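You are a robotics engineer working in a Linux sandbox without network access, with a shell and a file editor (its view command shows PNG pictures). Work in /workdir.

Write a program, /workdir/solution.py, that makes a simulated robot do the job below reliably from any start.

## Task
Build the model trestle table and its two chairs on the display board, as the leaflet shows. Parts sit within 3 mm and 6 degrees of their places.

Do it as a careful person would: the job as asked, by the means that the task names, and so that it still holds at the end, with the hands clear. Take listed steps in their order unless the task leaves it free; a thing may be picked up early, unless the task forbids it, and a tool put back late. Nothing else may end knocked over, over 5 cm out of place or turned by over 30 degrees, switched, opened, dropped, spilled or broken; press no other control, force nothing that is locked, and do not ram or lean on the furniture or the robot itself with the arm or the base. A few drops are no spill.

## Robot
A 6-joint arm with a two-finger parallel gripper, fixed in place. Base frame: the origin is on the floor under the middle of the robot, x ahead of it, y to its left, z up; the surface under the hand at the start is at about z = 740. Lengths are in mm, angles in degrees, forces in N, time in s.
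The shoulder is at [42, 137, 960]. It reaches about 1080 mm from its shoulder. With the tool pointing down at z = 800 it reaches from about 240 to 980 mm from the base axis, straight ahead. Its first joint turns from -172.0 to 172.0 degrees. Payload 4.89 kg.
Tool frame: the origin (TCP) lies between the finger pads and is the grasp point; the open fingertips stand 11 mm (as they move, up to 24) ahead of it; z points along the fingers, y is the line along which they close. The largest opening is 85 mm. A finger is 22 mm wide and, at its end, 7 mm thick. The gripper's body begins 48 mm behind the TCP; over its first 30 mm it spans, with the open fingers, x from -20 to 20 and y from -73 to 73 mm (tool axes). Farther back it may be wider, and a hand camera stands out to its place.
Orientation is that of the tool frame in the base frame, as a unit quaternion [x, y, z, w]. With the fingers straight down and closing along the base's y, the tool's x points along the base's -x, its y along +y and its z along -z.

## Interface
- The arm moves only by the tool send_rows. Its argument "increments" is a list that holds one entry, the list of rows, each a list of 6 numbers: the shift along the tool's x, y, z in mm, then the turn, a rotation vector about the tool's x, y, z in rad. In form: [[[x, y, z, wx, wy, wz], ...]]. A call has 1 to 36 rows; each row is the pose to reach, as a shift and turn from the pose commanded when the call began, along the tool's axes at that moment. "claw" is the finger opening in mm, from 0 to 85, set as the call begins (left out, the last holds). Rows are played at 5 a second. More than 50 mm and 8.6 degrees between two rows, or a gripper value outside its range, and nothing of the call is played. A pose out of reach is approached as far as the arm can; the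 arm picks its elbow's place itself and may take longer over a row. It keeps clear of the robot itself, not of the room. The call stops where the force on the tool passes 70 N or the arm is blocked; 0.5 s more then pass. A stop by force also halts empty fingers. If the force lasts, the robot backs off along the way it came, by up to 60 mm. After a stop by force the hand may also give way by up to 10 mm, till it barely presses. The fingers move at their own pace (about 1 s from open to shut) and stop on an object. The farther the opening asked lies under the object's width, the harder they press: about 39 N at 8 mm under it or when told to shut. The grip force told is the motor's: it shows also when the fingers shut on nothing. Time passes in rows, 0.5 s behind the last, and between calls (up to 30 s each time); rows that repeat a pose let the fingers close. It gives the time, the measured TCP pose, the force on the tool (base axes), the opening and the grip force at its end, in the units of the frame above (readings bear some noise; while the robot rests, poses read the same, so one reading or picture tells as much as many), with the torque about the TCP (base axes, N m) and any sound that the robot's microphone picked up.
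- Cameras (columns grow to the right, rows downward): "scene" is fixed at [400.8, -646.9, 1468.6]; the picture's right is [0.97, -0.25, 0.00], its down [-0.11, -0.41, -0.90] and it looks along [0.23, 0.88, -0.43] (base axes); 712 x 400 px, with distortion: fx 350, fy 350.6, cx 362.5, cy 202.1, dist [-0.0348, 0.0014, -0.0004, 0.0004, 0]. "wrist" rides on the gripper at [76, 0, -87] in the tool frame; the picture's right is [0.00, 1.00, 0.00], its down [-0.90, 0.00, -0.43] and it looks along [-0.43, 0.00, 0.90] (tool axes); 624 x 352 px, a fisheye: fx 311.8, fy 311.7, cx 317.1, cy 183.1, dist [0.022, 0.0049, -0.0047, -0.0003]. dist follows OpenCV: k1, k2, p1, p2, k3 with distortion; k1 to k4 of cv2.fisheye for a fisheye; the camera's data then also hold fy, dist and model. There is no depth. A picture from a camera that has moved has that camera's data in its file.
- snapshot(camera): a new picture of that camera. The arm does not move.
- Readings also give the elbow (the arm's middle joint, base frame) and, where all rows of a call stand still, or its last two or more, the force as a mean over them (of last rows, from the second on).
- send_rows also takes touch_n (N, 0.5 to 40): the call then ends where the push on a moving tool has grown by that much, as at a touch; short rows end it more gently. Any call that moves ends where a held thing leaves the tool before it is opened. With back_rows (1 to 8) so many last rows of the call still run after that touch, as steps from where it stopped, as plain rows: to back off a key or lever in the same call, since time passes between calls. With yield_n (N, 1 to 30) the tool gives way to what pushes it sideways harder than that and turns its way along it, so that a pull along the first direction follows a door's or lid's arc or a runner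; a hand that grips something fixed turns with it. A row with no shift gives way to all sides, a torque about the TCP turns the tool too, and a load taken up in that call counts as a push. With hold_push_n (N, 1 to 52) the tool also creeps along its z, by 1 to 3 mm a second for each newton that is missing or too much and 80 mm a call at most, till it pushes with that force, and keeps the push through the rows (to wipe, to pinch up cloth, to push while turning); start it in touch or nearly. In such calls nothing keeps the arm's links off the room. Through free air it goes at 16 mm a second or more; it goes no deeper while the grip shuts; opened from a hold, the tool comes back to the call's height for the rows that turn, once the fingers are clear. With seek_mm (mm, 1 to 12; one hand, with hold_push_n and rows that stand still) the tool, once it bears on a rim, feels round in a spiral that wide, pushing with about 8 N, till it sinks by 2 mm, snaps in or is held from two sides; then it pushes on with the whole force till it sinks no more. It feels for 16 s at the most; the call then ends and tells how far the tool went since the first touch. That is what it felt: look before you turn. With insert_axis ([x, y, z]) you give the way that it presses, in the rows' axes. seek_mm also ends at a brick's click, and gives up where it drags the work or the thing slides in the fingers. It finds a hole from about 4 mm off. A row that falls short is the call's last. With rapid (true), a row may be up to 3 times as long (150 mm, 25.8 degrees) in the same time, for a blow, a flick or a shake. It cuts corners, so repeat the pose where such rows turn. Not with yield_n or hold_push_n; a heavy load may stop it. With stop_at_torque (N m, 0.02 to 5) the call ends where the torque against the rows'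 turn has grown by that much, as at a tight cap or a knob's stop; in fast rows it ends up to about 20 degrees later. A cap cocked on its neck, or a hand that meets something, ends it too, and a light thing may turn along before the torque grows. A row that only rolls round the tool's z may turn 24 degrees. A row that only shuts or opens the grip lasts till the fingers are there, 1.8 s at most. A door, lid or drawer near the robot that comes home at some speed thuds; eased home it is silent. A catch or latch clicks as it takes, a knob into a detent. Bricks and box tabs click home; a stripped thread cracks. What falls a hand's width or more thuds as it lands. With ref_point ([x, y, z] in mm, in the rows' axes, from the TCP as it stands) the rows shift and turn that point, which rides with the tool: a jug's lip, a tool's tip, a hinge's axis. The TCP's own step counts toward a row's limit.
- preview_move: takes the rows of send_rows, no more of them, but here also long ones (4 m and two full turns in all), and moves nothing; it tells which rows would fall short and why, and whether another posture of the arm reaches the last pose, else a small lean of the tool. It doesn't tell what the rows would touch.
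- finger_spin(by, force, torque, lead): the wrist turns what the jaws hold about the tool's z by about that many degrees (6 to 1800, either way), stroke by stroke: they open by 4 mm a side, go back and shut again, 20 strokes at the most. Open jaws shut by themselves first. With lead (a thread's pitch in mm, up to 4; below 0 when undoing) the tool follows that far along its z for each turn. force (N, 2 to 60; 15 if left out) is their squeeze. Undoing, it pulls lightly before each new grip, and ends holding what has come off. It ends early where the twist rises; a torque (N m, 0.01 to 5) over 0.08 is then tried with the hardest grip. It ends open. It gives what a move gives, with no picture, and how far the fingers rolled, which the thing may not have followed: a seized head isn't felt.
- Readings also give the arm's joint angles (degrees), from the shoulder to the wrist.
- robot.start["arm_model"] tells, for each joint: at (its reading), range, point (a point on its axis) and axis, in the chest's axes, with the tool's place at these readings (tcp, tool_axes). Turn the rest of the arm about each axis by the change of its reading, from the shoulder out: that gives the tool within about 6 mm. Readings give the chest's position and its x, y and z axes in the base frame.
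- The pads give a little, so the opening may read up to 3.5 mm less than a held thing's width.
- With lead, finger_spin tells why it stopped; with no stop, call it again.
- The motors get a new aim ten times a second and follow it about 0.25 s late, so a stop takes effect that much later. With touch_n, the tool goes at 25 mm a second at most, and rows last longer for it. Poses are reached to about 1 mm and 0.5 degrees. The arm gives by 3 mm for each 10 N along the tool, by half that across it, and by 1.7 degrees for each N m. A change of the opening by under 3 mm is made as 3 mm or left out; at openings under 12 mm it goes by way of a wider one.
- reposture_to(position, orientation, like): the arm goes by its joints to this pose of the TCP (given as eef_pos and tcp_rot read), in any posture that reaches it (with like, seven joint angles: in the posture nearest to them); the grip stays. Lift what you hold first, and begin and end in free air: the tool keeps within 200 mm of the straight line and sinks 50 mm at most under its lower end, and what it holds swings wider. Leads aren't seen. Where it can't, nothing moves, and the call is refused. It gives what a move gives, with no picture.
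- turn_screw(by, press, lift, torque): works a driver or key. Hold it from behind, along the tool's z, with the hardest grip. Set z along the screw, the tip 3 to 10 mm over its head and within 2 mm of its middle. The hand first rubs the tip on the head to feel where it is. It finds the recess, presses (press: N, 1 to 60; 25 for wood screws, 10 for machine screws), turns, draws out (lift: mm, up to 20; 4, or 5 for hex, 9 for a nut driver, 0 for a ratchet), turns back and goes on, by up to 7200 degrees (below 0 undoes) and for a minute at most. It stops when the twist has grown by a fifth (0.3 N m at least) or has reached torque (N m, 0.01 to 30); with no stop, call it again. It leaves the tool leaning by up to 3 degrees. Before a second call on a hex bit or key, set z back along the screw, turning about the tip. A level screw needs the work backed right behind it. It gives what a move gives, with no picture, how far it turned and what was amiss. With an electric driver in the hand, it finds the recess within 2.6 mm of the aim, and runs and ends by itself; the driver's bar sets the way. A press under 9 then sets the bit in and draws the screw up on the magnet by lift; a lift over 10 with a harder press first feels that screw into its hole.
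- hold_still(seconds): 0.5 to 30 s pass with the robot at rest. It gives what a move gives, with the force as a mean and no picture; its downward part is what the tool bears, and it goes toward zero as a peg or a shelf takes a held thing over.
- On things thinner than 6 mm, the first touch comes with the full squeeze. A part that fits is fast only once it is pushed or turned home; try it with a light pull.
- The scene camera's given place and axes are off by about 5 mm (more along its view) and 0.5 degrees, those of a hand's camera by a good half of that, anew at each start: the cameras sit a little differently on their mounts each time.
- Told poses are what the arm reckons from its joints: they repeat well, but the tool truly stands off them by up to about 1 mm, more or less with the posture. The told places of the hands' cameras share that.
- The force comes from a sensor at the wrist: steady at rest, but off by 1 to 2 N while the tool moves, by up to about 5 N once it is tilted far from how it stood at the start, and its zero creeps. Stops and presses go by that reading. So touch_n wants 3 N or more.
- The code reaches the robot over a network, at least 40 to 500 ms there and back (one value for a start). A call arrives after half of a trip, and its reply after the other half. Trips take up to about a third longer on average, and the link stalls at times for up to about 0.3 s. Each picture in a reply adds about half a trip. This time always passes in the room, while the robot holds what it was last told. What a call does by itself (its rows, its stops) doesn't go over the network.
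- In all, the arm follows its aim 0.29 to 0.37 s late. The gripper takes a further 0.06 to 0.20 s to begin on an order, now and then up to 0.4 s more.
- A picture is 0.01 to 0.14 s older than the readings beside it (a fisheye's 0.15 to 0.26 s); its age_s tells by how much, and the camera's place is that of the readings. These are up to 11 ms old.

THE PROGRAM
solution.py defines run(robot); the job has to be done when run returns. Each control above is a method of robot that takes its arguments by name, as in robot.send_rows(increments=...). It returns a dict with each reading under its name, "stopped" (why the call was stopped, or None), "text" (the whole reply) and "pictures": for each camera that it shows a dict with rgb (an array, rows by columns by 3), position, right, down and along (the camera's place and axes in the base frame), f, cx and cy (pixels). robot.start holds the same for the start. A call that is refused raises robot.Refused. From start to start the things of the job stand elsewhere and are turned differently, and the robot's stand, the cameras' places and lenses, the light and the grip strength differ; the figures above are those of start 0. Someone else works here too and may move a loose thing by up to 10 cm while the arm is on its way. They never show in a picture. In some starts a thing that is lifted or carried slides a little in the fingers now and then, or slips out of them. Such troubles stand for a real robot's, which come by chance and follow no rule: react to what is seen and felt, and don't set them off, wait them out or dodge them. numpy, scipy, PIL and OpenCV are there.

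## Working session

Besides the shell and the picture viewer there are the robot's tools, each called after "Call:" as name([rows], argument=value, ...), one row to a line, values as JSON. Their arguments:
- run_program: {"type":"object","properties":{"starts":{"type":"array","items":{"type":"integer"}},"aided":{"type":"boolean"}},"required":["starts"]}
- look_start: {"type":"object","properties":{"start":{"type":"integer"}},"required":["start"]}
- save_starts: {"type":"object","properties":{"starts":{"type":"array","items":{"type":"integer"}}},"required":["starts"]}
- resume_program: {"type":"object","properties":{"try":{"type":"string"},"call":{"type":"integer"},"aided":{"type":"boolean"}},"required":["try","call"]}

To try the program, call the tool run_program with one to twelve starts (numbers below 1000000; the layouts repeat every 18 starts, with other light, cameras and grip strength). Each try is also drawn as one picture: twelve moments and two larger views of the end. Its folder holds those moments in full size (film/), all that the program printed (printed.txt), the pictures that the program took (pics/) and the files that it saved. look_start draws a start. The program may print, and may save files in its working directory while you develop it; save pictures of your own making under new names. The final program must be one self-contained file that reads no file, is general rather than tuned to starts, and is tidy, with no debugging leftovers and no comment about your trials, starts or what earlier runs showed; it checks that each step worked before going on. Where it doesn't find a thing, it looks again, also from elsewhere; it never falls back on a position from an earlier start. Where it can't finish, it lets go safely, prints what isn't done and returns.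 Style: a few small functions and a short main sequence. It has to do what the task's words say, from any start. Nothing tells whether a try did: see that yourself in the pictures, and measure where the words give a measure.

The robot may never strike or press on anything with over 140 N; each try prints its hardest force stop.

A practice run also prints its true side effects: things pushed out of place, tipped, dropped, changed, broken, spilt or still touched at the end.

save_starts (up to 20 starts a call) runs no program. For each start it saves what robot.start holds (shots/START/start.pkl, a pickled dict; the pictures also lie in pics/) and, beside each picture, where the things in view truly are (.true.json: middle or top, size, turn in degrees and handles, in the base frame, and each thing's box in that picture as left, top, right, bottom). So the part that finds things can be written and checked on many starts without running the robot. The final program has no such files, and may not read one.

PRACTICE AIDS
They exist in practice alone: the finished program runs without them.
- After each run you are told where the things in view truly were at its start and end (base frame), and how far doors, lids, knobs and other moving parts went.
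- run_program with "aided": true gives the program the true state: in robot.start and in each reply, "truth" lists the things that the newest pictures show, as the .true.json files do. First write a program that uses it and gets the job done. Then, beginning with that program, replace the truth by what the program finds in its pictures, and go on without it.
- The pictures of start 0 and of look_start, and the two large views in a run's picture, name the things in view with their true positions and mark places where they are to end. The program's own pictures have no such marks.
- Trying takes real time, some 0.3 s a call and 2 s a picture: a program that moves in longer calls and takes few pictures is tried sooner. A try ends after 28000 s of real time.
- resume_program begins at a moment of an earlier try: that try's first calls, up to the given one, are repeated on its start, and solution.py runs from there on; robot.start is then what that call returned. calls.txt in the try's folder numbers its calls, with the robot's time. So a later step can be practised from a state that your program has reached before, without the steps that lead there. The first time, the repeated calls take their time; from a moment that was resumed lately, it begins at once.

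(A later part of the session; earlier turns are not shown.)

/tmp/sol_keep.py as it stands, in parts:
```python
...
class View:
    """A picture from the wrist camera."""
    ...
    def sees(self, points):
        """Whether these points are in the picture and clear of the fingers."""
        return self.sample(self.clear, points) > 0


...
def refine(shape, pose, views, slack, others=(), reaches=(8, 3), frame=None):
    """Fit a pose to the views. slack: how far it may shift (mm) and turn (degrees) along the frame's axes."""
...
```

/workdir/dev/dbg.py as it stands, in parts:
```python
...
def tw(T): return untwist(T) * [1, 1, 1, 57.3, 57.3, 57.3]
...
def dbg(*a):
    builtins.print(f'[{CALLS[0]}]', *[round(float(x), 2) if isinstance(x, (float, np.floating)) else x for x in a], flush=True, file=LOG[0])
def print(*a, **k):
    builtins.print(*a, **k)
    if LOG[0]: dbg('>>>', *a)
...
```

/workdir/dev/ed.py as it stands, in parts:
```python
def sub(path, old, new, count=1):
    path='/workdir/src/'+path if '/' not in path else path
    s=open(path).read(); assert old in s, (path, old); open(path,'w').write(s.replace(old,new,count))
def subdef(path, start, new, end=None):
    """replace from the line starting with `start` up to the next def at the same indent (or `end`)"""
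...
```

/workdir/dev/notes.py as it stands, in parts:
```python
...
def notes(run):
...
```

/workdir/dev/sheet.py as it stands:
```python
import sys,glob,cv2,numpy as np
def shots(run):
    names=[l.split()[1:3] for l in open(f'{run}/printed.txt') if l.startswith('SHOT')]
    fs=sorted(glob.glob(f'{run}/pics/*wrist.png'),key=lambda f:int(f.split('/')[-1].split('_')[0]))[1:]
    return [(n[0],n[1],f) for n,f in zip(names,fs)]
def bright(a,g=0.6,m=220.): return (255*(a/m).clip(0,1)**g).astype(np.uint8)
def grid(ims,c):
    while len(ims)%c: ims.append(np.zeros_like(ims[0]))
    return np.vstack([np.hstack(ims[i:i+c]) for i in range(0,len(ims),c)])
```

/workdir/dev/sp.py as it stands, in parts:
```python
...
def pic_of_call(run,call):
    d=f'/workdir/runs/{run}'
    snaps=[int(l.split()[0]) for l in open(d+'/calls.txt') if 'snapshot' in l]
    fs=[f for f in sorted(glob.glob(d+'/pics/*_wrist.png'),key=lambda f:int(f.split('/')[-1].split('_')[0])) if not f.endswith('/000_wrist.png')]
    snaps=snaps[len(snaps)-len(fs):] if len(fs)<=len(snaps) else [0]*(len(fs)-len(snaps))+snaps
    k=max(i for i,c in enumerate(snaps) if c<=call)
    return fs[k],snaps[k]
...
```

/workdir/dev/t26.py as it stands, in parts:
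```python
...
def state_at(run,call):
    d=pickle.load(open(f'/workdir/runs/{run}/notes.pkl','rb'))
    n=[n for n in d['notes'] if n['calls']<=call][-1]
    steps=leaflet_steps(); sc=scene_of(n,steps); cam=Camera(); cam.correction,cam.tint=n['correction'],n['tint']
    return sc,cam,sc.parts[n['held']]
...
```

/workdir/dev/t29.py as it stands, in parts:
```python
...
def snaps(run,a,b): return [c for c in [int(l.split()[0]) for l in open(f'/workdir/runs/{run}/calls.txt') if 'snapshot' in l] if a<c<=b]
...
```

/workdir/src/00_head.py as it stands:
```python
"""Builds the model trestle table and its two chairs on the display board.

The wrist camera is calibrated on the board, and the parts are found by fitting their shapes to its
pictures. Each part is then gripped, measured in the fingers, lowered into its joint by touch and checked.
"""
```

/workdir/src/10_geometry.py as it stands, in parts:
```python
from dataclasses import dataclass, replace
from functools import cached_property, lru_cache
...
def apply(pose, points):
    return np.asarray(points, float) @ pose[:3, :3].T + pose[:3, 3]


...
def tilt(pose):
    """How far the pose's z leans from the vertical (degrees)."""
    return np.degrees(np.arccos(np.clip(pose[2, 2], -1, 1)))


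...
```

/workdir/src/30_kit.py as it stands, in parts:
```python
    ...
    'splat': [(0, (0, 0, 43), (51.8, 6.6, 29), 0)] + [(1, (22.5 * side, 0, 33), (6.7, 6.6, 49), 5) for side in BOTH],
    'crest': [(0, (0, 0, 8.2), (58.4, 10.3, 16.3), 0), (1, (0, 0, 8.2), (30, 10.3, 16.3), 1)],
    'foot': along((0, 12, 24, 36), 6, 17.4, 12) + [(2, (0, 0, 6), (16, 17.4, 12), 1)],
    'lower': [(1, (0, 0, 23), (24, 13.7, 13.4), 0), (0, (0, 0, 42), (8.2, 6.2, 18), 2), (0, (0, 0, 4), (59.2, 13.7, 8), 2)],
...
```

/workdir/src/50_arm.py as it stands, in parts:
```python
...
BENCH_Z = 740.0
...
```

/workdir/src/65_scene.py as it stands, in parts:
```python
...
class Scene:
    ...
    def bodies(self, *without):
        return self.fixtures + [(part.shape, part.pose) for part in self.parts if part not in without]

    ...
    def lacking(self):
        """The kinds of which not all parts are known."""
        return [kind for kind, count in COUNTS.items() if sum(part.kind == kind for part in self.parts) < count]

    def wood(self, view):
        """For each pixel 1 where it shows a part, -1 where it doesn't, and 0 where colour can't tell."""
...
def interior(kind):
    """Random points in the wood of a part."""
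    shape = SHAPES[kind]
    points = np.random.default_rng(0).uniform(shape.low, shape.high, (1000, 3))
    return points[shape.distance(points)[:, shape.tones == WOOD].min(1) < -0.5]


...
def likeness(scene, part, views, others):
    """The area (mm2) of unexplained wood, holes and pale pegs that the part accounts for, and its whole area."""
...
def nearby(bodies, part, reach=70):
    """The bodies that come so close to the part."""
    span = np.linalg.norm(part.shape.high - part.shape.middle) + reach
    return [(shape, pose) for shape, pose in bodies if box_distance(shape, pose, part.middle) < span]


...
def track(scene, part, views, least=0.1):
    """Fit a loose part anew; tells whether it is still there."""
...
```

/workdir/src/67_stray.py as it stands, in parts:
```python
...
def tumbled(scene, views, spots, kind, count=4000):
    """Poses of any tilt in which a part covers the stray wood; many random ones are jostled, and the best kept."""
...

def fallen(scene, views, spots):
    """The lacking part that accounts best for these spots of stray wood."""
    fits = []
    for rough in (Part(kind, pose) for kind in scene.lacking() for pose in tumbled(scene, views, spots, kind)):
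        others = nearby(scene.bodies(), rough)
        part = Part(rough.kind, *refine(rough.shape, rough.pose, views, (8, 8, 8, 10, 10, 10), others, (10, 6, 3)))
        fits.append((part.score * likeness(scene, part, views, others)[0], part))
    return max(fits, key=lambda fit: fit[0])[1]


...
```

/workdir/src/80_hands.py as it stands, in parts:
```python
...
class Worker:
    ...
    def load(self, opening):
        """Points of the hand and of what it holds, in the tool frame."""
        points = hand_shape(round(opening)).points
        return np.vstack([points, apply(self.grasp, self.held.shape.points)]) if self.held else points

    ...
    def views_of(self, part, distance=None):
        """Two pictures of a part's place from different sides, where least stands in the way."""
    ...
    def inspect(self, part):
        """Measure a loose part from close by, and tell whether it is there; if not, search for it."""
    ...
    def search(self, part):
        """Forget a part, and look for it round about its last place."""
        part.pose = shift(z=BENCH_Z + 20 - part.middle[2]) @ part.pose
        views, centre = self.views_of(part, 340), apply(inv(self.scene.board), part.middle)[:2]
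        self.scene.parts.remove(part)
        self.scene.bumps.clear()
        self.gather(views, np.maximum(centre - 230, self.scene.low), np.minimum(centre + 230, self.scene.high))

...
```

```bash
cd /workdir && sed -n 20,130p src/80_hands.py; cat t26.py t29.py t31.py 2>/dev/null | head -5; cat dev/t26.py dev/t29.py dev/t31.py; cat dev/lg.sh; cat dev/inject.py
```

```text
        """Points of the hand and of what it holds, in the tool frame."""
        points = hand_shape(round(opening)).points
        return np.vstack([points, apply(self.grasp, self.held.shape.points)]) if self.held else points

    def go(self, goal, opening=None):
        """Travel to a pose, over everything that stands on the way; the fingers take the opening up there."""
        relief = Relief(self.scene, self.scene.bodies(self.held))
        points = np.vstack([self.load(self.arm.width), self.load(opening or self.arm.width)])
        hang = max(pose[2, 3] - apply(pose, points)[:, 2].min() for pose in (self.arm.pose, goal))
        for height in BENCH_Z + hang + np.arange(50, 330, 10):
            if all(relief.clears(pose, points) for pose in crossing(self.arm.pose, goal, height)):
                break
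        return self.arm.travel(goal, height, opening)

    # Looking

    def look_at_board(self):
        """A picture, with the arm's own small error taken out by means of the board in it."""
        view = self.arm.look()
        if self.held:
            self.held.pose = view.tool @ self.grasp
        board, quality = refine(BOARD, self.scene.board, [view], (1, 1, 0.7, 0.1, 0.1, 0.2), self.scene.bodies()[1:], (4, 3),
                                shift(*view.tool[:3, 3]))
        view.fix = self.scene.board @ inv(board)
        dbg('fix', tw(inv(view.tool) @ view.fix @ view.tool), quality)  #DBG
        return view

    def views_of(self, part, distance=None):
        """Two pictures of a part's place from different sides, where least stands in the way."""
        distance = distance or max(210, 1.1 * np.linalg.norm(part.shape.high - part.shape.low))
        others, options, views = self.scene.bodies(part), [], []
        relief, points = Relief(self.scene, others), apply(part.pose, part.shape.points[::5])
        for swing in (-60, 60, -90, 90, -30, 30):
            for farther in range(0, 200, 20):
                tool = vantage(part.middle, bearing(part.middle) + swing, distance + farther, -4)
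                if relief.clears(tool, hand_shape(85).points):
                    break
            eye = apply(tool, MOUNT[:3, 3])
            hidden = cast(others, eye, unit(points - eye))[0] < np.linalg.norm(points - eye, axis=1) - 1
            options.append((hidden.mean() + farther / 300 + abs(abs(swing) - 60) / 200, swing, tool))
        pairs = [(a, b) for a, b in product(options, options) if b[1] - a[1] >= 90]
        for _, _, tool in min(pairs, key=lambda pair: pair[0][0] + pair[1][0]):
            self.go(tool, 85)
            views.append(self.look_at_board() if covered(BOARD, self.scene.board, part.middle) else self.arm.look())
        return views

    def inspect(self, part):
        """Measure a loose part from close by, and tell whether it is there; if not, search for it."""
        before = part.pose  #DBG
        if track(self.scene, part, self.views_of(part)):
            dbg('inspect', part.kind, tw(inv(before) @ part.pose), part.score, 'z', part.pose[2, 3] - BENCH_Z, 'tilt', tilt(part.pose))  #DBG
            return True
        print(f'the {part.kind} is not where it was seen')
        self.search(part)
        return False

    def search(self, part):
        """Forget a part, and look for it round about its last place."""
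        part.pose = shift(z=BENCH_Z + 20 - part.middle[2]) @ part.pose
        views, centre = self.views_of(part, 340), apply(inv(self.scene.board), part.middle)[:2]
        self.scene.parts.remove(part)
        self.scene.bumps.clear()
        self.gather(views, np.maximum(centre - 230, self.scene.low), np.minimum(centre + 230, self.scene.high))

    def gather(self, views, low, high):
        """Add the lacking parts that the views show; wood that is left over then is looked at from close by."""
        scene = self.scene
        complete(scene, views, low, high)
        for centre, spots in islice(heaps(stray_wood(scene, views, low, high)), 3):
            near = nearest_views(views, centre)
            if scene.lacking() and near:
                closer = self.views_of(fallen(scene, near, spots))
                part = fallen(scene, closer + near[:2], spots)
                found = track(scene, part, closer, 0.25)
                dbg('stray', centre, len(spots), part.kind, part.middle, tilt(part.pose), part.score, found)  #DBG
                scene.parts += [part] * found

    def survey(self):
        """Pictures of the whole bench, each time from other places."""
        self.surveys += 1
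        self.go(withdrawn(self.arm.pose, BENCH_Z + 230), 85)
        return survey(self.arm, self.scene.board, (0, 50, -50)[self.surveys % 3])

    def measure_held(self, view, margin):
        """Fit the held part in the fingers; a slide is believed if it fits better by the margin. Tells how well it shows."""
        part, tool, others = self.held, view.fix @ view.tool, self.scene.bodies(self.held)
        pads = tool @ shift(z=tip_reach(self.bite) - 8)
        note('held', self, view)  #DBG

        def slid(drop, angle):
            guess = pads @ shift(*-drop * tool[2, :3] * [1, 0, 1]) @ turn(Y, angle) @ inv(pads) @ tool @ self.first_grasp
            return refine(part.shape, guess, [view], (0.6, 0.4, 1, 0.5, 2, 0.5), others, (5, 3), pads)

        pose, quality = refine(part.shape, tool @ self.grasp, [view], (0.8, 0.6, 0.12, 0.7, 0.8, 0.7), others, (5, 3), pads)
        angles = (0,) if part.kind == 'seat' else range(-8, 9, 4)   # a held seat shows too few edges to tell its tilt
        other, better = max((slid(*start) for start in product((0.5, 2.5, 4.5, 7), angles)), key=lambda fit: fit[1])
        dbg('held', tw(inv(tool) @ pose @ inv(self.grasp)), quality, 'loose', tw(inv(pads) @ other @ inv(self.first_grasp) @ inv(tool) @ pads)[[0, 2, 4]], better)  #DBG
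        if better > quality + margin:
            dbg('SLID', tw(inv(pads) @ other @ inv(self.first_grasp) @ inv(tool) @ pads), quality, better)  #DBG
            pose, quality = other, better
        self.grasp, part.pose = inv(tool) @ pose, pose
        return quality

    def follow(self, step, views):
        """Fit the parts that a step builds on; the bearers rock on their trestles, and the planks with them."""
        scene = self.scene
        for part in (under.part for under in step.on):
            rock = 2.0 if part.kind == 'bearer' else 0.05
            pose, quality = refine(part.shape, part.pose, views, (0.3, 0.3, 0.05 + rock / 10, 0.05, rock, 0.4),
                                   scene.bodies(part), (4, 3), part.pose @ shift(z=-16 * rock))
            dbg('under', part.kind, tw(inv(part.pose) @ pose), quality, 'tilt', tilt(pose))  #DBG
from lib import *
from sp import pic_of_call
import lib
def state_at(run,call):
    d=pickle.load(open(f'/workdir/runs/{run}/notes.pkl','rb'))
    n=[n for n in d['notes'] if n['calls']<=call][-1]
    steps=leaflet_steps(); sc=scene_of(n,steps); cam=Camera(); cam.correction,cam.tint=n['correction'],n['tint']
    return sc,cam,sc.parts[n['held']]
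if __name__=='__main__':
  run='022_start54'
  sc,cam,part=state_at(run,233)
  views=[View(load(pic_of_call(run,c)[0]),85,cam) for c in (240,242)]
  for st in sc.steps[2:4]:
    goal=st.goal(sc.board); others=sc.bodies(part)
    pose,q=refine(part.shape,goal,views,np.array([.7,.7,.7,1,1,1])*2,others,(6,3))
    print(tw(inv(goal)@pose),q,likeness(sc,Part('seat',pose),views,others))
    for v in views:
        h=v.sample(v.hues-cam.tint,apply(goal,grid((-15,-12),(15,12),3,13.8))).reshape(-1,2); print(np.median(h,0),h.std(0))
from t26 import *
import lib; lib.dbg=lambda *a:0
def desc(p,pl):
    if not pl: return None
    a,b=[round(tilt(q@turn(X,180))) for q in (p.pose@pl.approach,pl.goal@pl.grip)]
    return f'c{pl.cost:.1f} w{pl.width:.0f} lean{a}/{b} s{pl.short:.1f} goal tilt {tilt(pl.goal):.0f}'
def snaps(run,a,b): return [c for c in [int(l.split()[0]) for l in open(f'/workdir/runs/{run}/calls.txt') if 'snapshot' in l] if a<c<=b]
if __name__=='__main__':
  for run,k,kind,a in (('022_start69',3,'seat',124),('022_start59',5,'splat',291)):
    sc,steps,cam=run_state(run,k)
    views=[View(load(pic_of_call(run,c)[0]),85,cam) for c in snaps(run,a,a+30)[:10]]
    room=clearance(sc,views)
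    p=sc.loose(kind)[0]
    print(p.pose, p.middle)
    rel=surroundings(sc,p)
    gs=list(grips(p,(0,))); print(len(gs), sum(bool(room_to_take(p,g,rel)) for g in gs[::5]))
    print('effort',effort(sc,p),'step',desc(p,plan_step(sc,p)),'aside',desc(p,plan_aside(sc,p,room)))
from t29 import *
import lib
run='023_start64'
sc,cam,p=state_at(run,893)
views=[View(load(pic_of_call(run,c)[0]),85,cam) for c in (886,888)]
a=p.pose; print(track(sc,p,views),tw(inv(a)@p.pose),p.score)
ims=[draw(v,[(p.shape,p.pose,[])],(130,100),3) for v in views]
sc,cam,p=state_at(run,796); room=clearance(sc,[View(load(pic_of_call(run,c)[0]),85,cam) for c in snaps(run,807,828)])
views=[View(load(pic_of_call(run,c)[0]),85,cam) for c in (830,832)]
a=p.pose; print(track(sc,p,views),tw(inv(a)@p.pose),p.score, desc(p,plan_aside(sc,p,room)))
ims+=[draw(views[0],[(p.shape,p.pose,[])],(130,100),3)]
run='023_start54'
sc,cam,p=state_at(run,66); sc.parts.remove(p)
far=[View(load(pic_of_call(run,c)[0]),85,cam) for c in (74,76)]; near=[View(load(pic_of_call(run,c)[0]),85,cam) for c in (78,80)]
centre,spots=next(heaps(stray_wood(sc,far,sc.low,sc.high)))
t=time.time(); p=fallen(sc,near+far,spots); print(p.kind,p.middle,tilt(p.pose),p.score,track(sc,p,near,0.25),p.score,time.time()-t)
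ims+=[draw(v,[(p.shape,p.pose,[])],(195,150),2) for v in near]
cv2.imwrite('/tmp/o.png',tile(ims,3))
#!/bin/bash
# lg.sh RUN : condensed log
f=/workdir/runs/$1/log.txt
grep -Ev "\] (fix|under|settle|held|pregrasp|down|grip|inspect|in\?) " $f | cut -c1-${2:-150}

# practice only: open the fingers at a chance moment of the carry
FUSE, DROPPED, RNG = [None], set(), [None]
_move, _take, _let_go = Arm.move, Worker.take, Worker.let_go
def move(self, *poses, step=40.0, rest=0, **options):
    if FUSE[0] is not None and not options.get('touch_n'):
        path = [pose for a, b in zip((self.pose, *poses), poses) for pose in between(a, b, step)]
        if FUSE[0] < len(path):
            k, FUSE[0], w = FUSE[0], None, self.width
            if k: _move(self, *path[:k], step=step + 1)
            dbg('INJECT at', self.pose[:3, 3])
            _move(self, *path[k:k + 3], step=step + 1, claw=float(min(85, w + 6)))
            self.grip(max(0, w - 10)); self.stopped = 'dropped'
            return False
        FUSE[0] -= len(path)
    return _move(self, *poses, step=step, rest=rest, **options)
def take(self, part, plan):
    if RNG[0] is None: RNG[0] = np.random.default_rng(int(self.arm.camera.correction[0, 3] * 1e6) % 100000)
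    ok = _take(self, part, plan)
    n = sum(bool(s.part) for s in self.scene.steps)
    if ok and n not in DROPPED and RNG[0].random() < CHANCE:
        FUSE[0] = int(RNG[0].integers(1, 22)); DROPPED.add(n)
    return ok
def let_go(self, *a):
    FUSE[0] = None
    return _let_go(self, *a)
Arm.move, Worker.take, Worker.let_go = move, take, let_go
```

```bash
cd /workdir && cat dev/ed.py && cat dev/lib.py | head -70 && cat dev/dbg.py && ls runs | tail -50 | tr '\n' ' '
```

```text
def sub(path, old, new, count=1):
    path='/workdir/src/'+path if '/' not in path else path
    s=open(path).read(); assert old in s, (path, old); open(path,'w').write(s.replace(old,new,count))
def subdef(path, start, new, end=None):
    """replace from the line starting with `start` up to the next def at the same indent (or `end`)"""
    import re
    path='/workdir/src/'+path
    s=open(path).read(); a=s.index(start); ind=a-s.rfind('\n',0,a)-1; a-=ind
    if end: b=s.index(end,a+1)
    else:
        m=re.compile(r'\n+(?= {0,%d}\S)'%ind).search(s,a+ind+1); b=m.start()+1 if m else len(s)
    open(path,'w').write(s[:a]+new+s[b:])
import sys,os,json,glob,time,pickle
sys.path.insert(0,'/workdir/dev')
from geo import load
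from sheet import shots,bright,grid as tile
for f in sorted(os.path.relpath(q,'/workdir') for q in glob.glob('/workdir/src/*.py')):
    exec(compile(open('/workdir/'+f).read(),f,'exec'))
exec(open('/workdir/dev/dbg.py').read())
np.set_printoptions(precision=2,suppress=True,linewidth=160)
def draw(view,items,box=None,s=3,flip=True):
    """items: list of (shape,pose,others)"""
    a=bright(view.rgb[:,:,::-1]); es=[]
    for shape,pose,others in items:
        es.append((Edges(view,shape,pose,others,3),pose))
    if box is None:
        P=np.vstack([view.pixels(apply(p,sh.corners)) for sh,p,_ in items]); c=(P.min(0)+P.max(0))/2
        box=(c[0],c[1],200,150)
    elif len(box)==2:
        P=np.vstack([view.pixels(apply(p,sh.corners)) for sh,p,_ in items]); c=(P.min(0)+P.max(0))/2
        box=(c[0],c[1],*box)
    u,v,w,h=box; k=-s if flip else s
    M=np.array([[k,0,s*w/2-k*u],[0,k,s*h/2-k*v]],float)
    a=cv2.warpAffine(a,M,(int(w*s),int(h*s)),flags=cv2.INTER_CUBIC)
    for e,pose in es:
        m,wt=e.match(inv(view.pose)@pose,1.)
        for q,ww,t in zip(e.origin@M[:,:2].T+M[:,2],wt,e.trust):
            cv2.circle(a,(int(q[0]*16),int(q[1]*16)),16,(0,255,0) if ww/t>0.3 else (0,0,255),-1,cv2.LINE_AA,4)
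    return a
def run_state(run,k=-1):
    st=pickle.load(open(f'/workdir/runs/{run}/states.pkl','rb'))[k]; steps=leaflet_steps()
    cam=Camera(); cam.correction,cam.tint=st['correction'],st['tint']
    return scene_of(st,steps),steps,cam
def pic(run,n,cam,opening=85): return View(load(f'/workdir/runs/{run}/pics/{int(n):03d}_wrist.png'),opening,cam)

import pickle, os, time
DEBUG = 0
np.set_printoptions(precision=2, suppress=True, linewidth=200)
def tw(T): return untwist(T) * [1, 1, 1, 57.3, 57.3, 57.3]
CALLS = [0]
import builtins
LOG = [None]
def dbg(*a):
    builtins.print(f'[{CALLS[0]}]', *[round(float(x), 2) if isinstance(x, (float, np.floating)) else x for x in a], flush=True, file=LOG[0])
def print(*a, **k):
    builtins.print(*a, **k)
    if LOG[0]: dbg('>>>', *a)
class Counting:
    def __init__(self, robot): self._r = robot
    def __getattr__(self, name):
        f = getattr(self._r, name)
        if name in ('start', 'Refused'): return f
        def g(*a, **k):
            CALLS[0] += 1
            r = f(*a, **k)
            if name == 'snapshot' and r.get('truth') is not None: TRUTH[CALLS[0]] = r['truth']
            if name == 'send_rows' and r.get('stopped') and 'as much as was asked' not in r['stopped']: dbg('STOP', r['stopped'][:90])
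            if name == 'send_rows' and 'leant' in r['text']: dbg('LEANT', [l for l in r['text'].splitlines() if 'leant' in l])
            if name == 'send_rows' and r.get('sound'): dbg('SOUND', r['sound'])
            return r
        return g
def state_of(worker, steps):
    sc = worker.scene
    return dict(calls=CALLS[0], correction=worker.arm.camera.correction, tint=worker.arm.camera.tint, offset=worker.arm.offset,
                board=sc.board, low=sc.low, high=sc.high, leaflet=[p for s, p in sc.fixtures if s is LEAFLET],
                parts=[(p.kind, p.pose, p.score, p.built) for p in sc.parts],
                steps=[sc.parts.index(s.part) if s.part in sc.parts else None for s in steps])
STATES, NOTES, TRUTH = [], [], {}
def note(tag, worker, view=None):
    NOTES.append(dict(state_of(worker, worker.scene.steps), tag=tag, grasp=worker.grasp, bite=worker.bite, width=worker.arm.width,
                      held=worker.scene.parts.index(worker.held) if worker.held in worker.scene.parts else None, fix=view.fix if view else np.eye(4)))
def flush():
    pickle.dump(dict(notes=NOTES, truth=TRUTH), open('notes.pkl', 'wb'))
def checkpoint(worker, steps):
    STATES.append(state_of(worker, steps))
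    pickle.dump(STATES, open('states.pkl', 'wb'))
    flush()
    dbg('=== step', sum(bool(s.part) for s in steps), 'cpu', round(time.process_time()))
def scene_of(st, steps):
    sc = Scene.__new__(Scene)
    sc.board, sc.low, sc.high = st['board'], st['low'], st['high']
    sc.fixtures = [(BOARD, sc.board)] + [(LEAFLET, p) for p in st['leaflet']]
    sc.steps, sc.bumps = steps, []
    sc.parts = [Part(*p) for p in st['parts']]
    for s, k in zip(steps, st['steps']): s.part = None if k is None else sc.parts[k]
    return sc
RESUME = None
def resume(arm, steps):
    arm.robot = Counting(arm.robot)
    LOG[0] = open('log.txt', 'w')
    if RESUME is None: return None
    st = pickle.loads(RESUME)
    CALLS[0] = st['calls']
    arm.camera.correction, arm.camera.tint, arm.offset = st['correction'], st['tint'], st['offset']
    arm.read(arm.reply)
    return Worker(arm, scene_of(st, steps))
017_start2 017_start4 017_start5 017_start6 018_start19 018_start22 018_start23 018_start25 018_start26 018_start27 018_start29 018_start30 018_start31 018_start32 018_start34 018_start35 019_start35 020_start36 020_start38 020_start39 020_start40 020_start42 020_start45 020_start46 020_start47 020_start49 020_start50 020_start51 020_start52 021_start36 022_start54 022_start57 022_start59 022_start64 022_start67 022_start69 023_start54 023_start56 023_start59 023_start61 023_start64 023_start69 024_start54 024_start58 024_start60 024_start61 024_start62 024_start63 024_start64 024_start65 
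```

```bash
cd /workdir && for r in 024_start58 024_start61 024_start62; do echo $r; grep -E "inspect" runs/$r/log.txt | awk '{print}' | grep -E " 0\.(3|4|50?)[0-9]? z" | cut -c1-140; done; grep -n "inspect crest" runs/024_start62/log.txt | cut -c1-140; cat dev/sp.py | head -30
```

```text
024_start58
[40] inspect frame [ 0.   -0.11  0.36 -0.05  0.08  0.27] 0.55 z -0.0 tilt 0.0
[60] inspect frame [ 0.41  0.36  0.05  0.2  -0.22  0.07] 0.56 z -0.0 tilt 0.0
[88] inspect frame [  0.62  -1.51  -0.48  -1.23   2.7  179.63] 0.54 z 57.02 tilt 180.0
[113] inspect frame [ 0.34  0.17  0.   -0.   -0.   -0.11] 0.52 z 57.02 tilt 180.0
[128] inspect frame [ 0.47 -0.32 -0.83 -0.14 -0.25 -0.12] 0.53 z 27.7 tilt 90.0
[153] inspect frame [-0.    0.03 -0.13 -0.19  0.   -0.  ] 0.53 z 27.7 tilt 90.0
[165] inspect frame [ 1.17 -0.17 -0.46  0.18 -0.24 -0.05] 0.49 z 27.7 tilt 90.0
[190] inspect frame [-0.    0.06  0.   -0.05  0.   -0.  ] 0.5 z 27.7 tilt 90.0
[250] inspect seat [ 0.28 -2.65  1.02  2.27  1.09  5.51] 0.39 z -0.0 tilt 0.0
[270] inspect splat [-0.04 -0.14 -0.14 -0.16 -0.1  -0.25] 0.55 z 4.0 tilt 0.0
[310] inspect splat [-1.34  1.95 -0.65  2.76  2.47  0.11] 0.37 z 4.0 tilt 0.0
[346] inspect splat [ 1.   -0.12  0.16 -0.52 -1.07  0.89] 0.39 z 15.32 tilt 99.77
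[371] inspect splat [-0.19 -1.6  -0.27 -1.15  0.   -0.13] 0.4 z 16.94 tilt 100.92
[386] inspect splat [-0.32  1.94  0.36 -0.3   0.14  0.08] 0.5 z 3.33 tilt 90.0
[422] inspect splat [ 0.85 -6.11  2.59 -8.92 -1.39  0.59] 0.37 z 17.83 tilt 102.71
[447] inspect splat [ 0.05 -2.42  0.14 -2.92 -0.13  0.58] 0.38 z 20.16 tilt 105.63
[462] inspect splat [ 0.31  0.95  0.15 -0.05 -0.84  0.03] 0.49 z 3.33 tilt 90.0
[494] inspect splat [ 1.52 -0.63  4.07 -5.34  0.95 -0.54] 0.32 z 13.8 tilt 0.0
024_start61
[52] inspect frame [-1.4  -0.09  0.01 -0.21  1.44  0.15] 0.52 z 0.0 tilt 0.0
[96] inspect frame [ 0.14  0.22  0.29  0.16  0.12 -0.01] 0.59 z -0.0 tilt 0.0
[156] inspect splat [-0.38  0.04  0.05 -0.1  -0.06  0.04] 0.54 z 4.0 tilt 0.0
[179] inspect splat [-0.29  0.05 -0.05  0.02  0.31 -0.01] 0.59 z 4.0 tilt 0.0
[203] inspect splat [ 3.23  0.11  4.26  0.32 -1.84  1.45] 0.42 z 11.33 tilt 8.92
[256] inspect splat [ 6.53  1.1   1.81  1.64 -6.21 -0.84] 0.38 z 10.57 tilt 15.19
[462] inspect upper [ 0.28  0.35  0.3   1.63 -0.8  -0.05] 0.49 z 9.4 tilt 79.75
[487] inspect upper [-0.6  -0.36  0.23  1.05  0.87  0.67] 0.49 z 9.91 tilt 78.92
024_start62
[60] inspect frame [ 0.08  0.03  0.52 -0.17 -0.29  0.21] 0.58 z 0.0 tilt 0.0
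[80] inspect seat [ 0.02 -0.36  0.   -0.92 -0.13  0.02] 0.56 z -0.0 tilt 0.0
[100] inspect seat [ 0.07 -0.93 -0.44 -5.87 -0.6  -0.23] 0.51 z -0.0 tilt 0.0
[120] inspect splat [-0.11  0.15 -0.58 -0.06  0.18  0.26] 0.47 z 4.0 tilt 0.0
[140] inspect splat [-0.01  0.07 -1.08  0.45  0.06  0.33] 0.46 z 4.0 tilt 0.0
[219] inspect crest [ 0.44 -0.27 -0.47 -0.39 -2.02  0.19] 0.59 z 0.02 tilt 0.0
[245] inspect crest [ 0.49  0.4  -0.86  0.19 -0.32  0.06] 0.5 z 12.02 tilt 0.0
[292] inspect crest [  0.6    0.97 -11.29  -0.32   0.05   0.07] 0.59 z 0.02 tilt 0.0
[449] inspect lower [ 0.16 -0.05 -0.53 -0.59 -0.11 -0.2 ] 0.54 z 0.0 tilt 0.0
[473] inspect stretcher [ 0.01 -0.9  -0.26 -7.59 -0.1  -0.05] 0.58 z 12.0 tilt 0.0
[585] inspect plank [-0.12  2.66 -0.43  1.24 -0.11 -0.38] 0.56 z 12.0 tilt 0.0
[609] inspect plank [ 0.27  0.03  0.31 -1.45  0.04  0.26] 0.5 z 12.0 tilt 0.0
[629] inspect plank [-0.07 -0.01  0.72  1.02  0.01  0.19] 0.51 z 12.0 tilt 0.0
[656] inspect plank [0.18 0.07 0.06 0.74 0.07 0.07] 0.56 z 12.0 tilt 0.0
122:[166] inspect crest [ 0.05  0.34 -0.19  1.71 -0.01  0.09] 0.61 z 0.02 tilt 0.0
132:[193] inspect crest [ 0.48  0.62  0.27  0.98 -1.09  0.53] 0.61 z 0.02 tilt 0.0
154:[219] inspect crest [ 0.44 -0.27 -0.47 -0.39 -2.02  0.19] 0.59 z 0.02 tilt 0.0
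166:[245] inspect crest [ 0.49  0.4  -0.86  0.19 -0.32  0.06] 0.5 z 12.02 tilt 0.0
211:[292] inspect crest [  0.6    0.97 -11.29  -0.32   0.05   0.07] 0.59 z 0.02 tilt 0.0
258:[340] inspect crest [-0.02 -0.23  0.05  0.18  0.2   0.43] 0.6 z 0.02 tilt 0.0
"""sp.py RUN call call ... : show the wrist pictures taken at/after these call numbers (debug numbering)"""
import sys,glob,cv2,json,numpy as np
sys.path.insert(0,'/workdir/dev')
from sheet import grid
def pic_of_call(run,call):
    d=f'/workdir/runs/{run}'
    snaps=[int(l.split()[0]) for l in open(d+'/calls.txt') if 'snapshot' in l]
    fs=[f for f in sorted(glob.glob(d+'/pics/*_wrist.png'),key=lambda f:int(f.split('/')[-1].split('_')[0])) if not f.endswith('/000_wrist.png')]
    snaps=snaps[len(snaps)-len(fs):] if len(fs)<=len(snaps) else [0]*(len(fs)-len(snaps))+snaps
    k=max(i for i,c in enumerate(snaps) if c<=call)
    return fs[k],snaps[k]
if __name__=='__main__':
    ims=[]
    for c in map(int,sys.argv[2:]):
        f,c=pic_of_call(sys.argv[1],c); im=cv2.imread(f)[::-1,::-1]
        im=(255*(im/255.)**0.75).astype(np.uint8).copy(); cv2.putText(im,str(c),(5,20),0,0.6,(255,255,255),2); ims.append(im)
    cv2.imwrite('/tmp/o.png',grid(ims,2 if len(ims) in(2,4) else 3))
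```

```bash
cd /workdir && cp -r src /tmp/src_ctx7 && cat > /tmp/e.py <<'EOF'
import sys; sys.path.insert(0,'/workdir/dev')
from ed import *
subdef('67_stray.py','def fallen(','''def merit(scene, part, views):
    return part.score * likeness(scene, part, views, nearby(scene.bodies(), part))[0]


def fallen(scene, views, spots, kinds):
    """The part of one of these kinds that accounts best for these spots of stray wood."""
    fits = []
    for rough in (Part(kind, pose) for kind in kinds for pose in tumbled(scene, views, spots, kind)):
        others = nearby(scene.bodies(), rough)
        fits.append(Part(rough.kind, *refine(rough.shape, rough.pose, views, (8, 8, 8, 10, 10, 10), others, (10, 6, 3))))
    return max(fits, key=lambda part: merit(scene, part, views))


def reconsider(scene, part, views):
    """Try a part in every other pose at its place, and take that reading if it is clearly better."""
    scene = copy(scene)
    scene.parts = [other for other in scene.parts if other is not part]
    rival = fallen(scene, views, apply(part.pose, interior(part.kind)), [part.kind])
    found = track(scene, rival, views)  #DBG
    dbg('reconsider', part.kind, part.score, merit(scene, part, views), found, rival.score, merit(scene, rival, views), np.linalg.norm(rival.middle - part.middle), tilt(part.pose), tilt(rival.pose))  #DBG
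    #FINAL if track(scene, rival, views) and merit(scene, rival, views) > 1.15 * merit(scene, part, views):
    if found and merit(scene, rival, views) > 1.15 * merit(scene, part, views):  #DBG
        part.pose, part.score = rival.pose, rival.score
''')
sub('10_geometry.py' if False else '00_head.py','"""\n','"""\n') if False else None
sub('80_hands.py','fallen(scene, near, spots))','fallen(scene, near, spots, scene.lacking()))')
sub('80_hands.py','fallen(scene, closer + near[:2], spots)','fallen(scene, closer + near[:2], spots, scene.lacking())')
EOF
python /tmp/e.py; grep -n "^from\|^import" src/*; sed -i 's/^from dataclasses import/from copy import copy\nfrom dataclasses import/' src/10_geometry.py src/00_head.py; head -12 src/10_geometry.py
cat > dev/t32.py <<'EOF'
from t29 import *
import lib, builtins
for run in sys.argv[1:]:
    d=pickle.load(open(f'/workdir/runs/{run}/notes.pkl','rb'))
    for n in d['notes']:
        if n['tag']!='ref': continue
        sc,cam,p=state_at(run,n['calls'])
        if p.score>0.56: continue
        cs=snaps(run,0,n['calls'])[-3:-1]
        views=[View(load(pic_of_call(run,c)[0]),85,cam) for c in cs]
        if not all(v.sees(p.middle) for v in views): continue
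        t=time.time(); out=[]
        lib.dbg=lambda *a: out.append(a) if a[0]=='reconsider' else 0
        reconsider(sc,p,views)
        a=out[0]; print(run,n['calls'],a[1],*[round(float(x),2) for x in a[2:]],'ratio',round(a[6]/a[3],2),'SWITCH' if a[4] and a[6]>1.15*a[3] else '',round(time.time()-t),flush=True)
EOF
cd dev; export OMP_NUM_THREADS=1 OPENBLAS_NUM_THREADS=1; (timeout 550 python t32.py 024_start58 024_start62 > /tmp/a.txt 2>&1 &  timeout 550 python t32.py 024_start61 024_start64 024_start65 > /tmp/b.txt 2>&1; wait); cat /tmp/a.txt /tmp/b.txt
```

```text
src/10_geometry.py:1:from dataclasses import dataclass, replace
src/10_geometry.py:2:from functools import cached_property, lru_cache
src/10_geometry.py:3:from itertools import chain, islice, product
src/10_geometry.py:5:import cv2
src/10_geometry.py:6:import numpy as np
src/10_geometry.py:7:from numpy.linalg import inv
src/10_geometry.py:8:from scipy.ndimage import gaussian_filter1d, map_coordinates
src/10_geometry.py:9:from scipy.spatial.transform import Rotation
from copy import copy
from dataclasses import dataclass, replace
from functools import cached_property, lru_cache
from itertools import chain, islice, product

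import cv2
import numpy as np
from numpy.linalg import inv
from scipy.ndimage import gaussian_filter1d, map_coordinates
from scipy.spatial.transform import Rotation

X, Y, Z = np.eye(3)
024_start58 45 frame 0.55 1893.12 1.0 0.51 1525.14 4.98 0.01 9.09 ratio 0.81  7
024_start58 118 frame 0.52 1562.13 1.0 0.52 1572.18 0.31 179.99 180.0 ratio 1.01  6
024_start58 195 frame 0.5 990.53 1.0 0.5 1013.35 0.52 89.97 90.0 ratio 1.02  5
024_start58 255 seat 0.39 551.95 1.0 0.56 821.33 2.31 0.0 0.0 ratio 1.49 SWITCH 2
024_start58 275 splat 0.55 196.15 1.0 0.43 183.65 2.3 0.02 96.67 ratio 0.94  3
024_start58 315 splat 0.37 148.61 1.0 0.51 324.49 4.46 0.01 13.55 ratio 2.18 SWITCH 3
024_start58 376 splat 0.4 259.83 1.0 0.42 309.43 2.96 100.92 111.36 ratio 1.19 SWITCH 3
024_start58 391 splat 0.5 547.81 1.0 0.5 552.68 0.41 90.0 90.0 ratio 1.01  3
024_start58 452 splat 0.38 310.22 1.0 0.37 308.98 0.43 105.63 105.78 ratio 1.0  3
024_start58 467 splat 0.49 527.09 1.0 0.49 541.46 0.39 90.0 90.0 ratio 1.03  3
024_start62 105 seat 0.51 769.15 1.0 0.51 714.72 3.39 0.0 27.1 ratio 0.93  2
024_start62 125 splat 0.47 218.62 1.0 0.47 220.56 0.28 0.03 0.0 ratio 1.01  3
024_start62 145 splat 0.46 167.22 1.0 0.42 158.98 3.18 0.03 85.53 ratio 0.95  3
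024_start62 250 crest 0.5 109.43 1.0 0.6 359.54 12.3 0.0 0.0 ratio 3.29 SWITCH 2
024_start62 454 lower 0.54 407.96 1.0 0.54 413.46 0.37 0.01 0.0 ratio 1.01  2
024_start62 590 plank 0.56 6149.2 1.0 0.56 6155.28 0.7 0.01 0.0 ratio 1.0  3
024_start62 614 plank 0.5 5521.94 1.0 0.5 5476.67 0.53 0.0 0.0 ratio 0.99  3
024_start62 634 plank 0.51 5648.66 1.0 0.51 5581.97 0.74 0.0 0.0 ratio 0.99  3
024_start62 661 plank 0.56 6017.83 1.0 0.56 6015.15 0.44 0.0 0.0 ratio 1.0  3
024_start61 57 frame 0.52 1825.74 1.0 0.46 1516.08 4.18 0.02 8.43 ratio 0.83  7
024_start61 161 splat 0.54 237.02 1.0 0.44 195.64 4.29 0.02 90.39 ratio 0.83  3
024_start61 208 splat 0.42 137.63 1.0 0.68 365.23 6.39 8.92 90.11 ratio 2.65 SWITCH 3
024_start61 261 splat 0.38 7.76 1.0 0.66 403.91 5.24 15.19 90.22 ratio 52.04 SWITCH 3
024_start61 492 upper 0.49 535.5 1.0 0.5 540.98 0.57 78.93 76.74 ratio 1.01  2
024_start64 110 frame 0.53 1286.52 1.0 0.53 1307.83 0.63 162.88 162.88 ratio 1.02  6
024_start64 187 frame 0.37 710.38 1.0 0.39 749.04 0.25 89.97 90.0 ratio 1.05  5
024_start64 222 seat 0.53 748.92 1.0 0.6 748.3 2.04 0.0 37.08 ratio 1.0  2
024_start64 306 splat 0.49 179.8 1.0 0.5 182.13 0.32 0.01 0.0 ratio 1.01  3
024_start64 326 splat 0.54 192.65 1.0 0.34 111.91 6.67 0.01 88.37 ratio 0.58  3
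024_start64 381 crest 0.44 274.83 1.0 0.44 281.24 0.07 0.0 0.0 ratio 1.02  2
024_start64 559 lower 0.5 514.5 1.0 0.49 509.39 0.37 90.0 90.0 ratio 0.99  2
024_start64 574 lower 0.47 470.85 1.0 0.47 470.6 0.25 90.0 90.0 ratio 1.0  2
024_start64 594 lower 0.51 529.44 1.0 0.53 554.09 0.29 90.0 90.0 ratio 1.05  2
024_start64 711 upper 0.54 553.73 1.0 0.54 563.57 0.38 90.0 90.0 ratio 1.02  2
024_start65 85 frame 0.56 1863.4 1.0 0.56 1864.79 0.4 0.0 0.0 ratio 1.0  7
024_start65 190 seat 0.49 376.56 1.0 0.51 385.39 0.31 88.09 87.31 ratio 1.02  2
024_start65 213 splat 0.52 200.68 1.0 0.52 213.25 0.65 0.01 0.0 ratio 1.06  3
024_start65 233 splat 0.51 209.64 1.0 0.51 219.14 0.22 0.0 0.0 ratio 1.05  3
024_start65 312 splat 0.45 201.19 1.0 0.45 213.59 4.15 89.79 90.3 ratio 1.06  4
024_start65 357 splat 0.5 227.27 1.0 0.48 226.32 0.4 90.07 90.17 ratio 1.0  4
024_start65 417 splat 0.44 474.85 1.0 0.44 488.47 0.41 90.01 90.0 ratio 1.03  3
024_start65 432 splat 0.45 495.64 1.0 0.45 494.75 0.22 90.01 90.0 ratio 1.0  3
```

```bash
cd /workdir && grep -n "reconsider\|1.15" src/*.py | cut -c1-150 && cat > /tmp/e.py <<'EOF'
import sys; sys.path.insert(0,'/workdir/dev')
from ed import *
sub('67_stray.py','> 1.15 *','> 1.25 *',2)
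subdef('80_hands.py','def inspect(','''    def inspect(self, part):
        """Measure a loose part from close by, and tell whether it is there; if not, search for it."""
        before = part.pose  #DBG
        views = self.views_of(part)
        if not track(self.scene, part, views):
            print(f'the {part.kind} is not where it was seen')
            self.search(part)
            return False
        if part.score < 0.55:
            reconsider(self.scene, part, views)
        dbg('inspect', part.kind, tw(inv(before) @ part.pose), part.score, 'z', part.pose[2, 3] - BENCH_Z, 'tilt', tilt(part.pose))  #DBG
        return True
''')
sub('30_kit.py',"""(1, (0, 0, 8.2), (30, 10.3, 16.3), 1)],""","""(1, (0, 0, 8.2), (30, 10.3, 16.3), 1)]
             + [(2, (x, 0, 8.2), (24, 10.3, 16.3), 1 + abs(x) / 20) for x in (-16, 0, 16)],""")
EOF
python /tmp/e.py; grep -hE "\] held " runs/020_*/log.txt | head -3; cat dev/stats.py
```

```text
src/30_kit.py:26:        solids += block(side * 24.95, -3.95, 53.5, 5.5, 36.5, 3.5) + patch(side * 22.5, 21.15, 57, 5.8, 5.8)
src/67_stray.py:68:def reconsider(scene, part, views):
src/67_stray.py:74:    dbg('reconsider', part.kind, part.score, merit(scene, part, views), found, rival.score, merit(scene, rival, views), np.linalg.n
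src/67_stray.py:75:    #FINAL if track(scene, rival, views) and merit(scene, rival, views) > 1.15 * merit(scene, part, views):
src/67_stray.py:76:    if found and merit(scene, rival, views) > 1.15 * merit(scene, part, views):  #DBG
src/70_plan.py:242:    splats = each('splat', shift(0, 21.15, 49), frames)
[50] held [-0.06 -0.08  0.01 -0.22  0.12  0.17] 0.72 loose [-0.11  0.25  0.01] 0.72
[52] held [ 0.01 -0.04  0.02 -0.06 -0.09  0.01] 0.66 loose [-0.11  0.21  0.01] 0.66
[54] held [-0.1  -0.06  0.02 -0.15  0.3  -0.02] 0.6 loose [-0.15  0.21  0.34] 0.61
import sys,glob,re,collections,numpy as np
S=collections.defaultdict(lambda:collections.defaultdict(list))
for pat in sys.argv[1:]:
  for f in sorted(glob.glob(f'/workdir/runs/{pat}/log.txt')):
    kind=None; step=0; nheld=0
    for l in open(f):
        w=l.split()
        if len(w)<3: continue
        tail=l.split(']')[2].split() if l.count(']')>1 else []
        if w[1]=='===': step=int(w[3])
        if w[1] in('plan','aside'): kind=w[2]; after=False
        if w[1]=='insert': after=True
        if w[1]=='inspect': S['inspect'][w[2]].append(float(tail[0]))
        if w[1]=='pregrasp': S['pregrasp'][kind].append(float(tail[0]))
        if w[1]=='held': S['held after' if after else 'held'][kind].append(max(float(tail[0]),float(w[-1])))
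        if w[1]=='under': S['under' if step<20 else 'under review'][w[2]].append(float(tail[0]))
        if w[1]=='verify' and step<20: S['verify'][kind].append(float(tail[0]))
for k,v in S.items():
    print(k)
    for kind,x in v.items(): print(f'   {kind:10s} n={len(x):3d} lowest',np.sort(x)[:6],'p25/50/90',np.percentile(x,[25,50,90]).round(2))
```

```bash
cd /workdir && python dev/stats.py '020_*' '018_*' '022_*' | sed -n '23,90p' | cut -c1-120; grep -h SLID runs/0{18,19,20,21,22,23,24}_*/log.txt | cut -c1-100 | awk '{print}' | head -70 | tail -45
```

```text
held
   frame      n=120 lowest [0.49 0.5  0.56 0.57 0.57 0.58] p25/50/90 [0.64 0.68 0.75]
   seat       n=138 lowest [0.27 0.43 0.43 0.45 0.46 0.47] p25/50/90 [0.69 0.74 0.82]
   splat      n=107 lowest [0.27 0.28 0.45 0.45 0.46 0.46] p25/50/90 [0.49 0.52 0.56]
   crest      n=106 lowest [0.52 0.53 0.55 0.56 0.56 0.58] p25/50/90 [0.65 0.7  0.8 ]
   foot       n= 92 lowest [0.66 0.69 0.69 0.69 0.69 0.7 ] p25/50/90 [0.72 0.75 0.78]
   lower      n= 97 lowest [0.41 0.42 0.44 0.45 0.46 0.47] p25/50/90 [0.52 0.57 0.67]
   stretcher  n= 46 lowest [0.66 0.7  0.71 0.73 0.75 0.75] p25/50/90 [0.76 0.78 0.8 ]
   upper      n= 96 lowest [0.37 0.38 0.44 0.47 0.48 0.49] p25/50/90 [0.56 0.64 0.74]
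   bearer     n= 92 lowest [0.59 0.6  0.61 0.61 0.61 0.61] p25/50/90 [0.65 0.68 0.76]
   plank      n=136 lowest [0.39 0.49 0.5  0.51 0.52 0.53] p25/50/90 [0.63 0.69 0.76]
held after
   frame      n= 61 lowest [0.5  0.52 0.53 0.53 0.53 0.54] p25/50/90 [0.57 0.61 0.66]
   seat       n=127 lowest [0.04 0.08 0.09 0.18 0.19 0.4 ] p25/50/90 [0.68 0.71 0.8 ]
   splat      n= 97 lowest [0.28 0.28 0.28 0.28 0.28 0.28] p25/50/90 [0.48 0.51 0.56]
   crest      n= 60 lowest [0.51 0.58 0.59 0.59 0.6  0.6 ] p25/50/90 [0.64 0.68 0.77]
   foot       n= 65 lowest [0.63 0.64 0.64 0.65 0.66 0.66] p25/50/90 [0.69 0.72 0.75]
   lower      n= 64 lowest [0.39 0.45 0.46 0.47 0.47 0.47] p25/50/90 [0.54 0.61 0.67]
   stretcher  n= 23 lowest [0.56 0.6  0.64 0.65 0.66 0.66] p25/50/90 [0.66 0.69 0.75]
   upper      n= 58 lowest [0.39 0.46 0.46 0.48 0.48 0.48] p25/50/90 [0.51 0.6  0.73]
   bearer     n= 46 lowest [0.59 0.6  0.6  0.6  0.61 0.62] p25/50/90 [0.64 0.68 0.76]
   plank      n= 67 lowest [0.55 0.57 0.57 0.58 0.58 0.59] p25/50/90 [0.65 0.7  0.75]
verify
   frame      n= 60 lowest [0.53 0.56 0.58 0.59 0.6  0.6 ] p25/50/90 [0.62 0.66 0.72]
   seat       n= 63 lowest [0.19 0.34 0.4  0.42 0.47 0.49] p25/50/90 [0.55 0.62 0.71]
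   splat      n= 52 lowest [0.42 0.42 0.43 0.44 0.44 0.45] p25/50/90 [0.48 0.53 0.59]
   crest      n= 48 lowest [0.4  0.5  0.52 0.52 0.53 0.54] p25/50/90 [0.59 0.65 0.75]
   foot       n= 47 lowest [0.6  0.65 0.66 0.67 0.67 0.68] p25/50/90 [0.7  0.73 0.78]
   lower      n= 46 lowest [0.55 0.56 0.56 0.59 0.59 0.6 ] p25/50/90 [0.64 0.67 0.76]
   stretcher  n= 23 lowest [0.73 0.74 0.75 0.76 0.79 0.79] p25/50/90 [0.79 0.82 0.85]
   upper      n= 47 lowest [0.47 0.62 0.65 0.65 0.67 0.68] p25/50/90 [0.69 0.73 0.76]
   bearer     n= 46 lowest [0.69 0.69 0.71 0.71 0.72 0.72] p25/50/90 [0.75 0.78 0.83]
   plank      n= 67 lowest [0.59 0.63 0.67 0.67 0.68 0.69] p25/50/90 [0.72 0.76 0.82]
under
   frame      n=581 lowest [0.41 0.45 0.46 0.46 0.47 0.48] p25/50/90 [0.58 0.61 0.69]
   splat      n=214 lowest [0.   0.31 0.33 0.33 0.34 0.34] p25/50/90 [0.43 0.48 0.58]
   foot       n=207 lowest [0.2  0.2  0.21 0.22 0.22 0.22] p25/50/90 [0.55 0.62 0.72]
   lower      n=431 lowest [0. 0. 0. 0. 0. 0.] p25/50/90 [0.37 0.47 0.68]
   upper      n=184 lowest [0. 0. 0. 0. 0. 0.] p25/50/90 [0. 0. 0.]
   bearer     n=678 lowest [0. 0. 0. 0. 0. 0.] p25/50/90 [0.   0.57 0.76]
under review
   frame      n= 42 lowest [0.46 0.5  0.5  0.51 0.51 0.51] p25/50/90 [0.56 0.64 0.73]
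   splat      n= 42 lowest [0.21 0.26 0.32 0.32 0.33 0.33] p25/50/90 [0.36 0.46 0.55]
   bearer     n=126 lowest [0. 0. 0. 0. 0. 0.] p25/50/90 [0.   0.11 0.24]
[211] SLID [-0.76 -0.    0.64  0.08  1.13 -0.07] 0.58 0.75
[176] SLID [-0.52 -0.03  1.9   0.06  2.21  0.  ] 0.45 0.48
[213] SLID [ 0.1   0.    0.35 -0.04 -3.46  0.02] 0.56 0.69
[348] SLID [ 0.1  -0.06  4.45  0.12 -7.62 -0.05] 0.44 0.56
[351] SLID [-0.5  -0.02  4.53  0.05 -4.1  -0.  ] 0.47 0.54
[471] SLID [-0.03  0.02  1.96 -0.01  0.13  0.38] 0.43 0.68
[110] SLID [-0.51  0.08  3.28 -0.04 -6.57  0.01] 0.72 0.83
[114] SLID [ 0.42 -0.05  1.34  0.01 -6.99 -0.05] 0.39 0.8
[130] SLID [-0.15 -0.06  3.76  0.08  2.11 -0.  ] 0.3 0.5
[132] SLID [-0.07 -0.17  7.47  0.02  2.31  0.02] 0.31 0.51
[353] SLID [ 2.26 -0.    0.28 -0.06  3.7   0.07] 0.21 0.79
[309] SLID [0.41 0.04 1.71 0.06 0.13 0.08] 0.62 0.75
[497] SLID [-0.04  0.1   0.97 -0.01 -0.07  0.07] 0.61 0.74
[64] SLID [ 0.02  0.24  5.12 -0.05  0.52  0.09] 0.28 0.69
[90] SLID [ 0.35  0.03  0.32  0.01 -1.42  0.  ] 0.63 0.77
[453] SLID [-0.03  0.09  0.75 -0.02 -0.19  0.23] 0.64 0.74
[88] SLID [-0.54  0.01  3.98 -0.01 -8.76  0.  ] 0.51 0.63
[92] SLID [ 0.47  0.04  1.01 -0.01 -7.98 -0.01] 0.52 0.77
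[419] SLID [-0.   -0.02  0.94 -0.   -0.11  0.21] 0.6 0.73
[104] SLID [-0.63  0.1   3.56 -0.02 -9.47 -0.1 ] 0.69 0.8
[108] SLID [ 0.1   0.08  0.57 -0.01 -8.2  -0.02] 0.53 0.74
[124] SLID [-0.36  0.16  3.03  0.02 -5.72 -0.09] 0.58 0.72
[192] SLID [-0.96 -0.    0.75  0.08  3.15 -0.08] 0.5 0.73
[182] SLID [-0.72  0.01  1.08 -0.29  2.45  0.29] 0.51 0.66
[113] SLID [-0.28  0.15  2.81 -0.05 -7.19 -0.07] 0.59 0.7
[70] SLID [-0.02  0.04  5.85 -0.02 -0.27  0.03] 0.31 0.72
[449] SLID [ 0.    0.07  4.06 -0.02 -0.04  0.04] 0.32 0.78
[538] SLID [-0.89 -0.06  2.17  0.08 -2.75 -0.14] 0.52 0.64
[238] SLID [-0.79  0.    1.03 -0.06  2.6   0.06] 0.59 0.79
[305] SLID [-0.51  0.59  1.42  0.27 -0.46 -0.05] 0.72 0.75
[483] SLID [-0.07  0.39  1.23 -0.07 -0.28 -0.19] 0.57 0.74
[73] SLID [-0.06 -0.04  1.89 -0.02 -2.74 -0.14] 0.54 0.57
[400] SLID [ 0.31 -0.28  3.18 -0.16 -0.66  0.01] 0.43 0.47
[788] SLID [-4.7  -0.32  5.95  0.18  4.55 -0.22] 0.35 0.39
[810] SLID [-0.25  0.01 -0.42  0.03 -4.21  0.02] 0.46 0.69
[874] SLID [-0.06 -0.31  1.05  0.05 -0.15  0.05] 0.59 0.75
[271] SLID [ 0.22  0.23  2.72 -0.1   1.69 -0.12] 0.4 0.57
[323] SLID [-0.44  0.   -0.2  -0.02  2.86  0.03] 0.59 0.76
[779] SLID [-0.12  0.3   4.4  -0.09 -0.31  0.02] 0.41 0.72
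[50] SLID [-0.53 -0.02  1.01  0.13  0.38  0.03] 0.59 0.68
[68] SLID [-0.04 -0.03  1.45 -0.06 -2.59  0.03] 0.45 0.59
[133] SLID [-0.07  0.01  0.95  0.01  1.62 -0.01] 0.53 0.56
[242] SLID [-0.49  0.01  1.8  -0.19  9.01  0.2 ] 0.43 0.7
[649] SLID [-0.01  0.01  2.02 -0.01  0.07  0.26] 0.46 0.71
[725] SLID [-0.04  0.21  1.18 -0.04 -0.67  0.13] 0.61 0.67grep: runs/021_*/log.txt: No such file or directory
```

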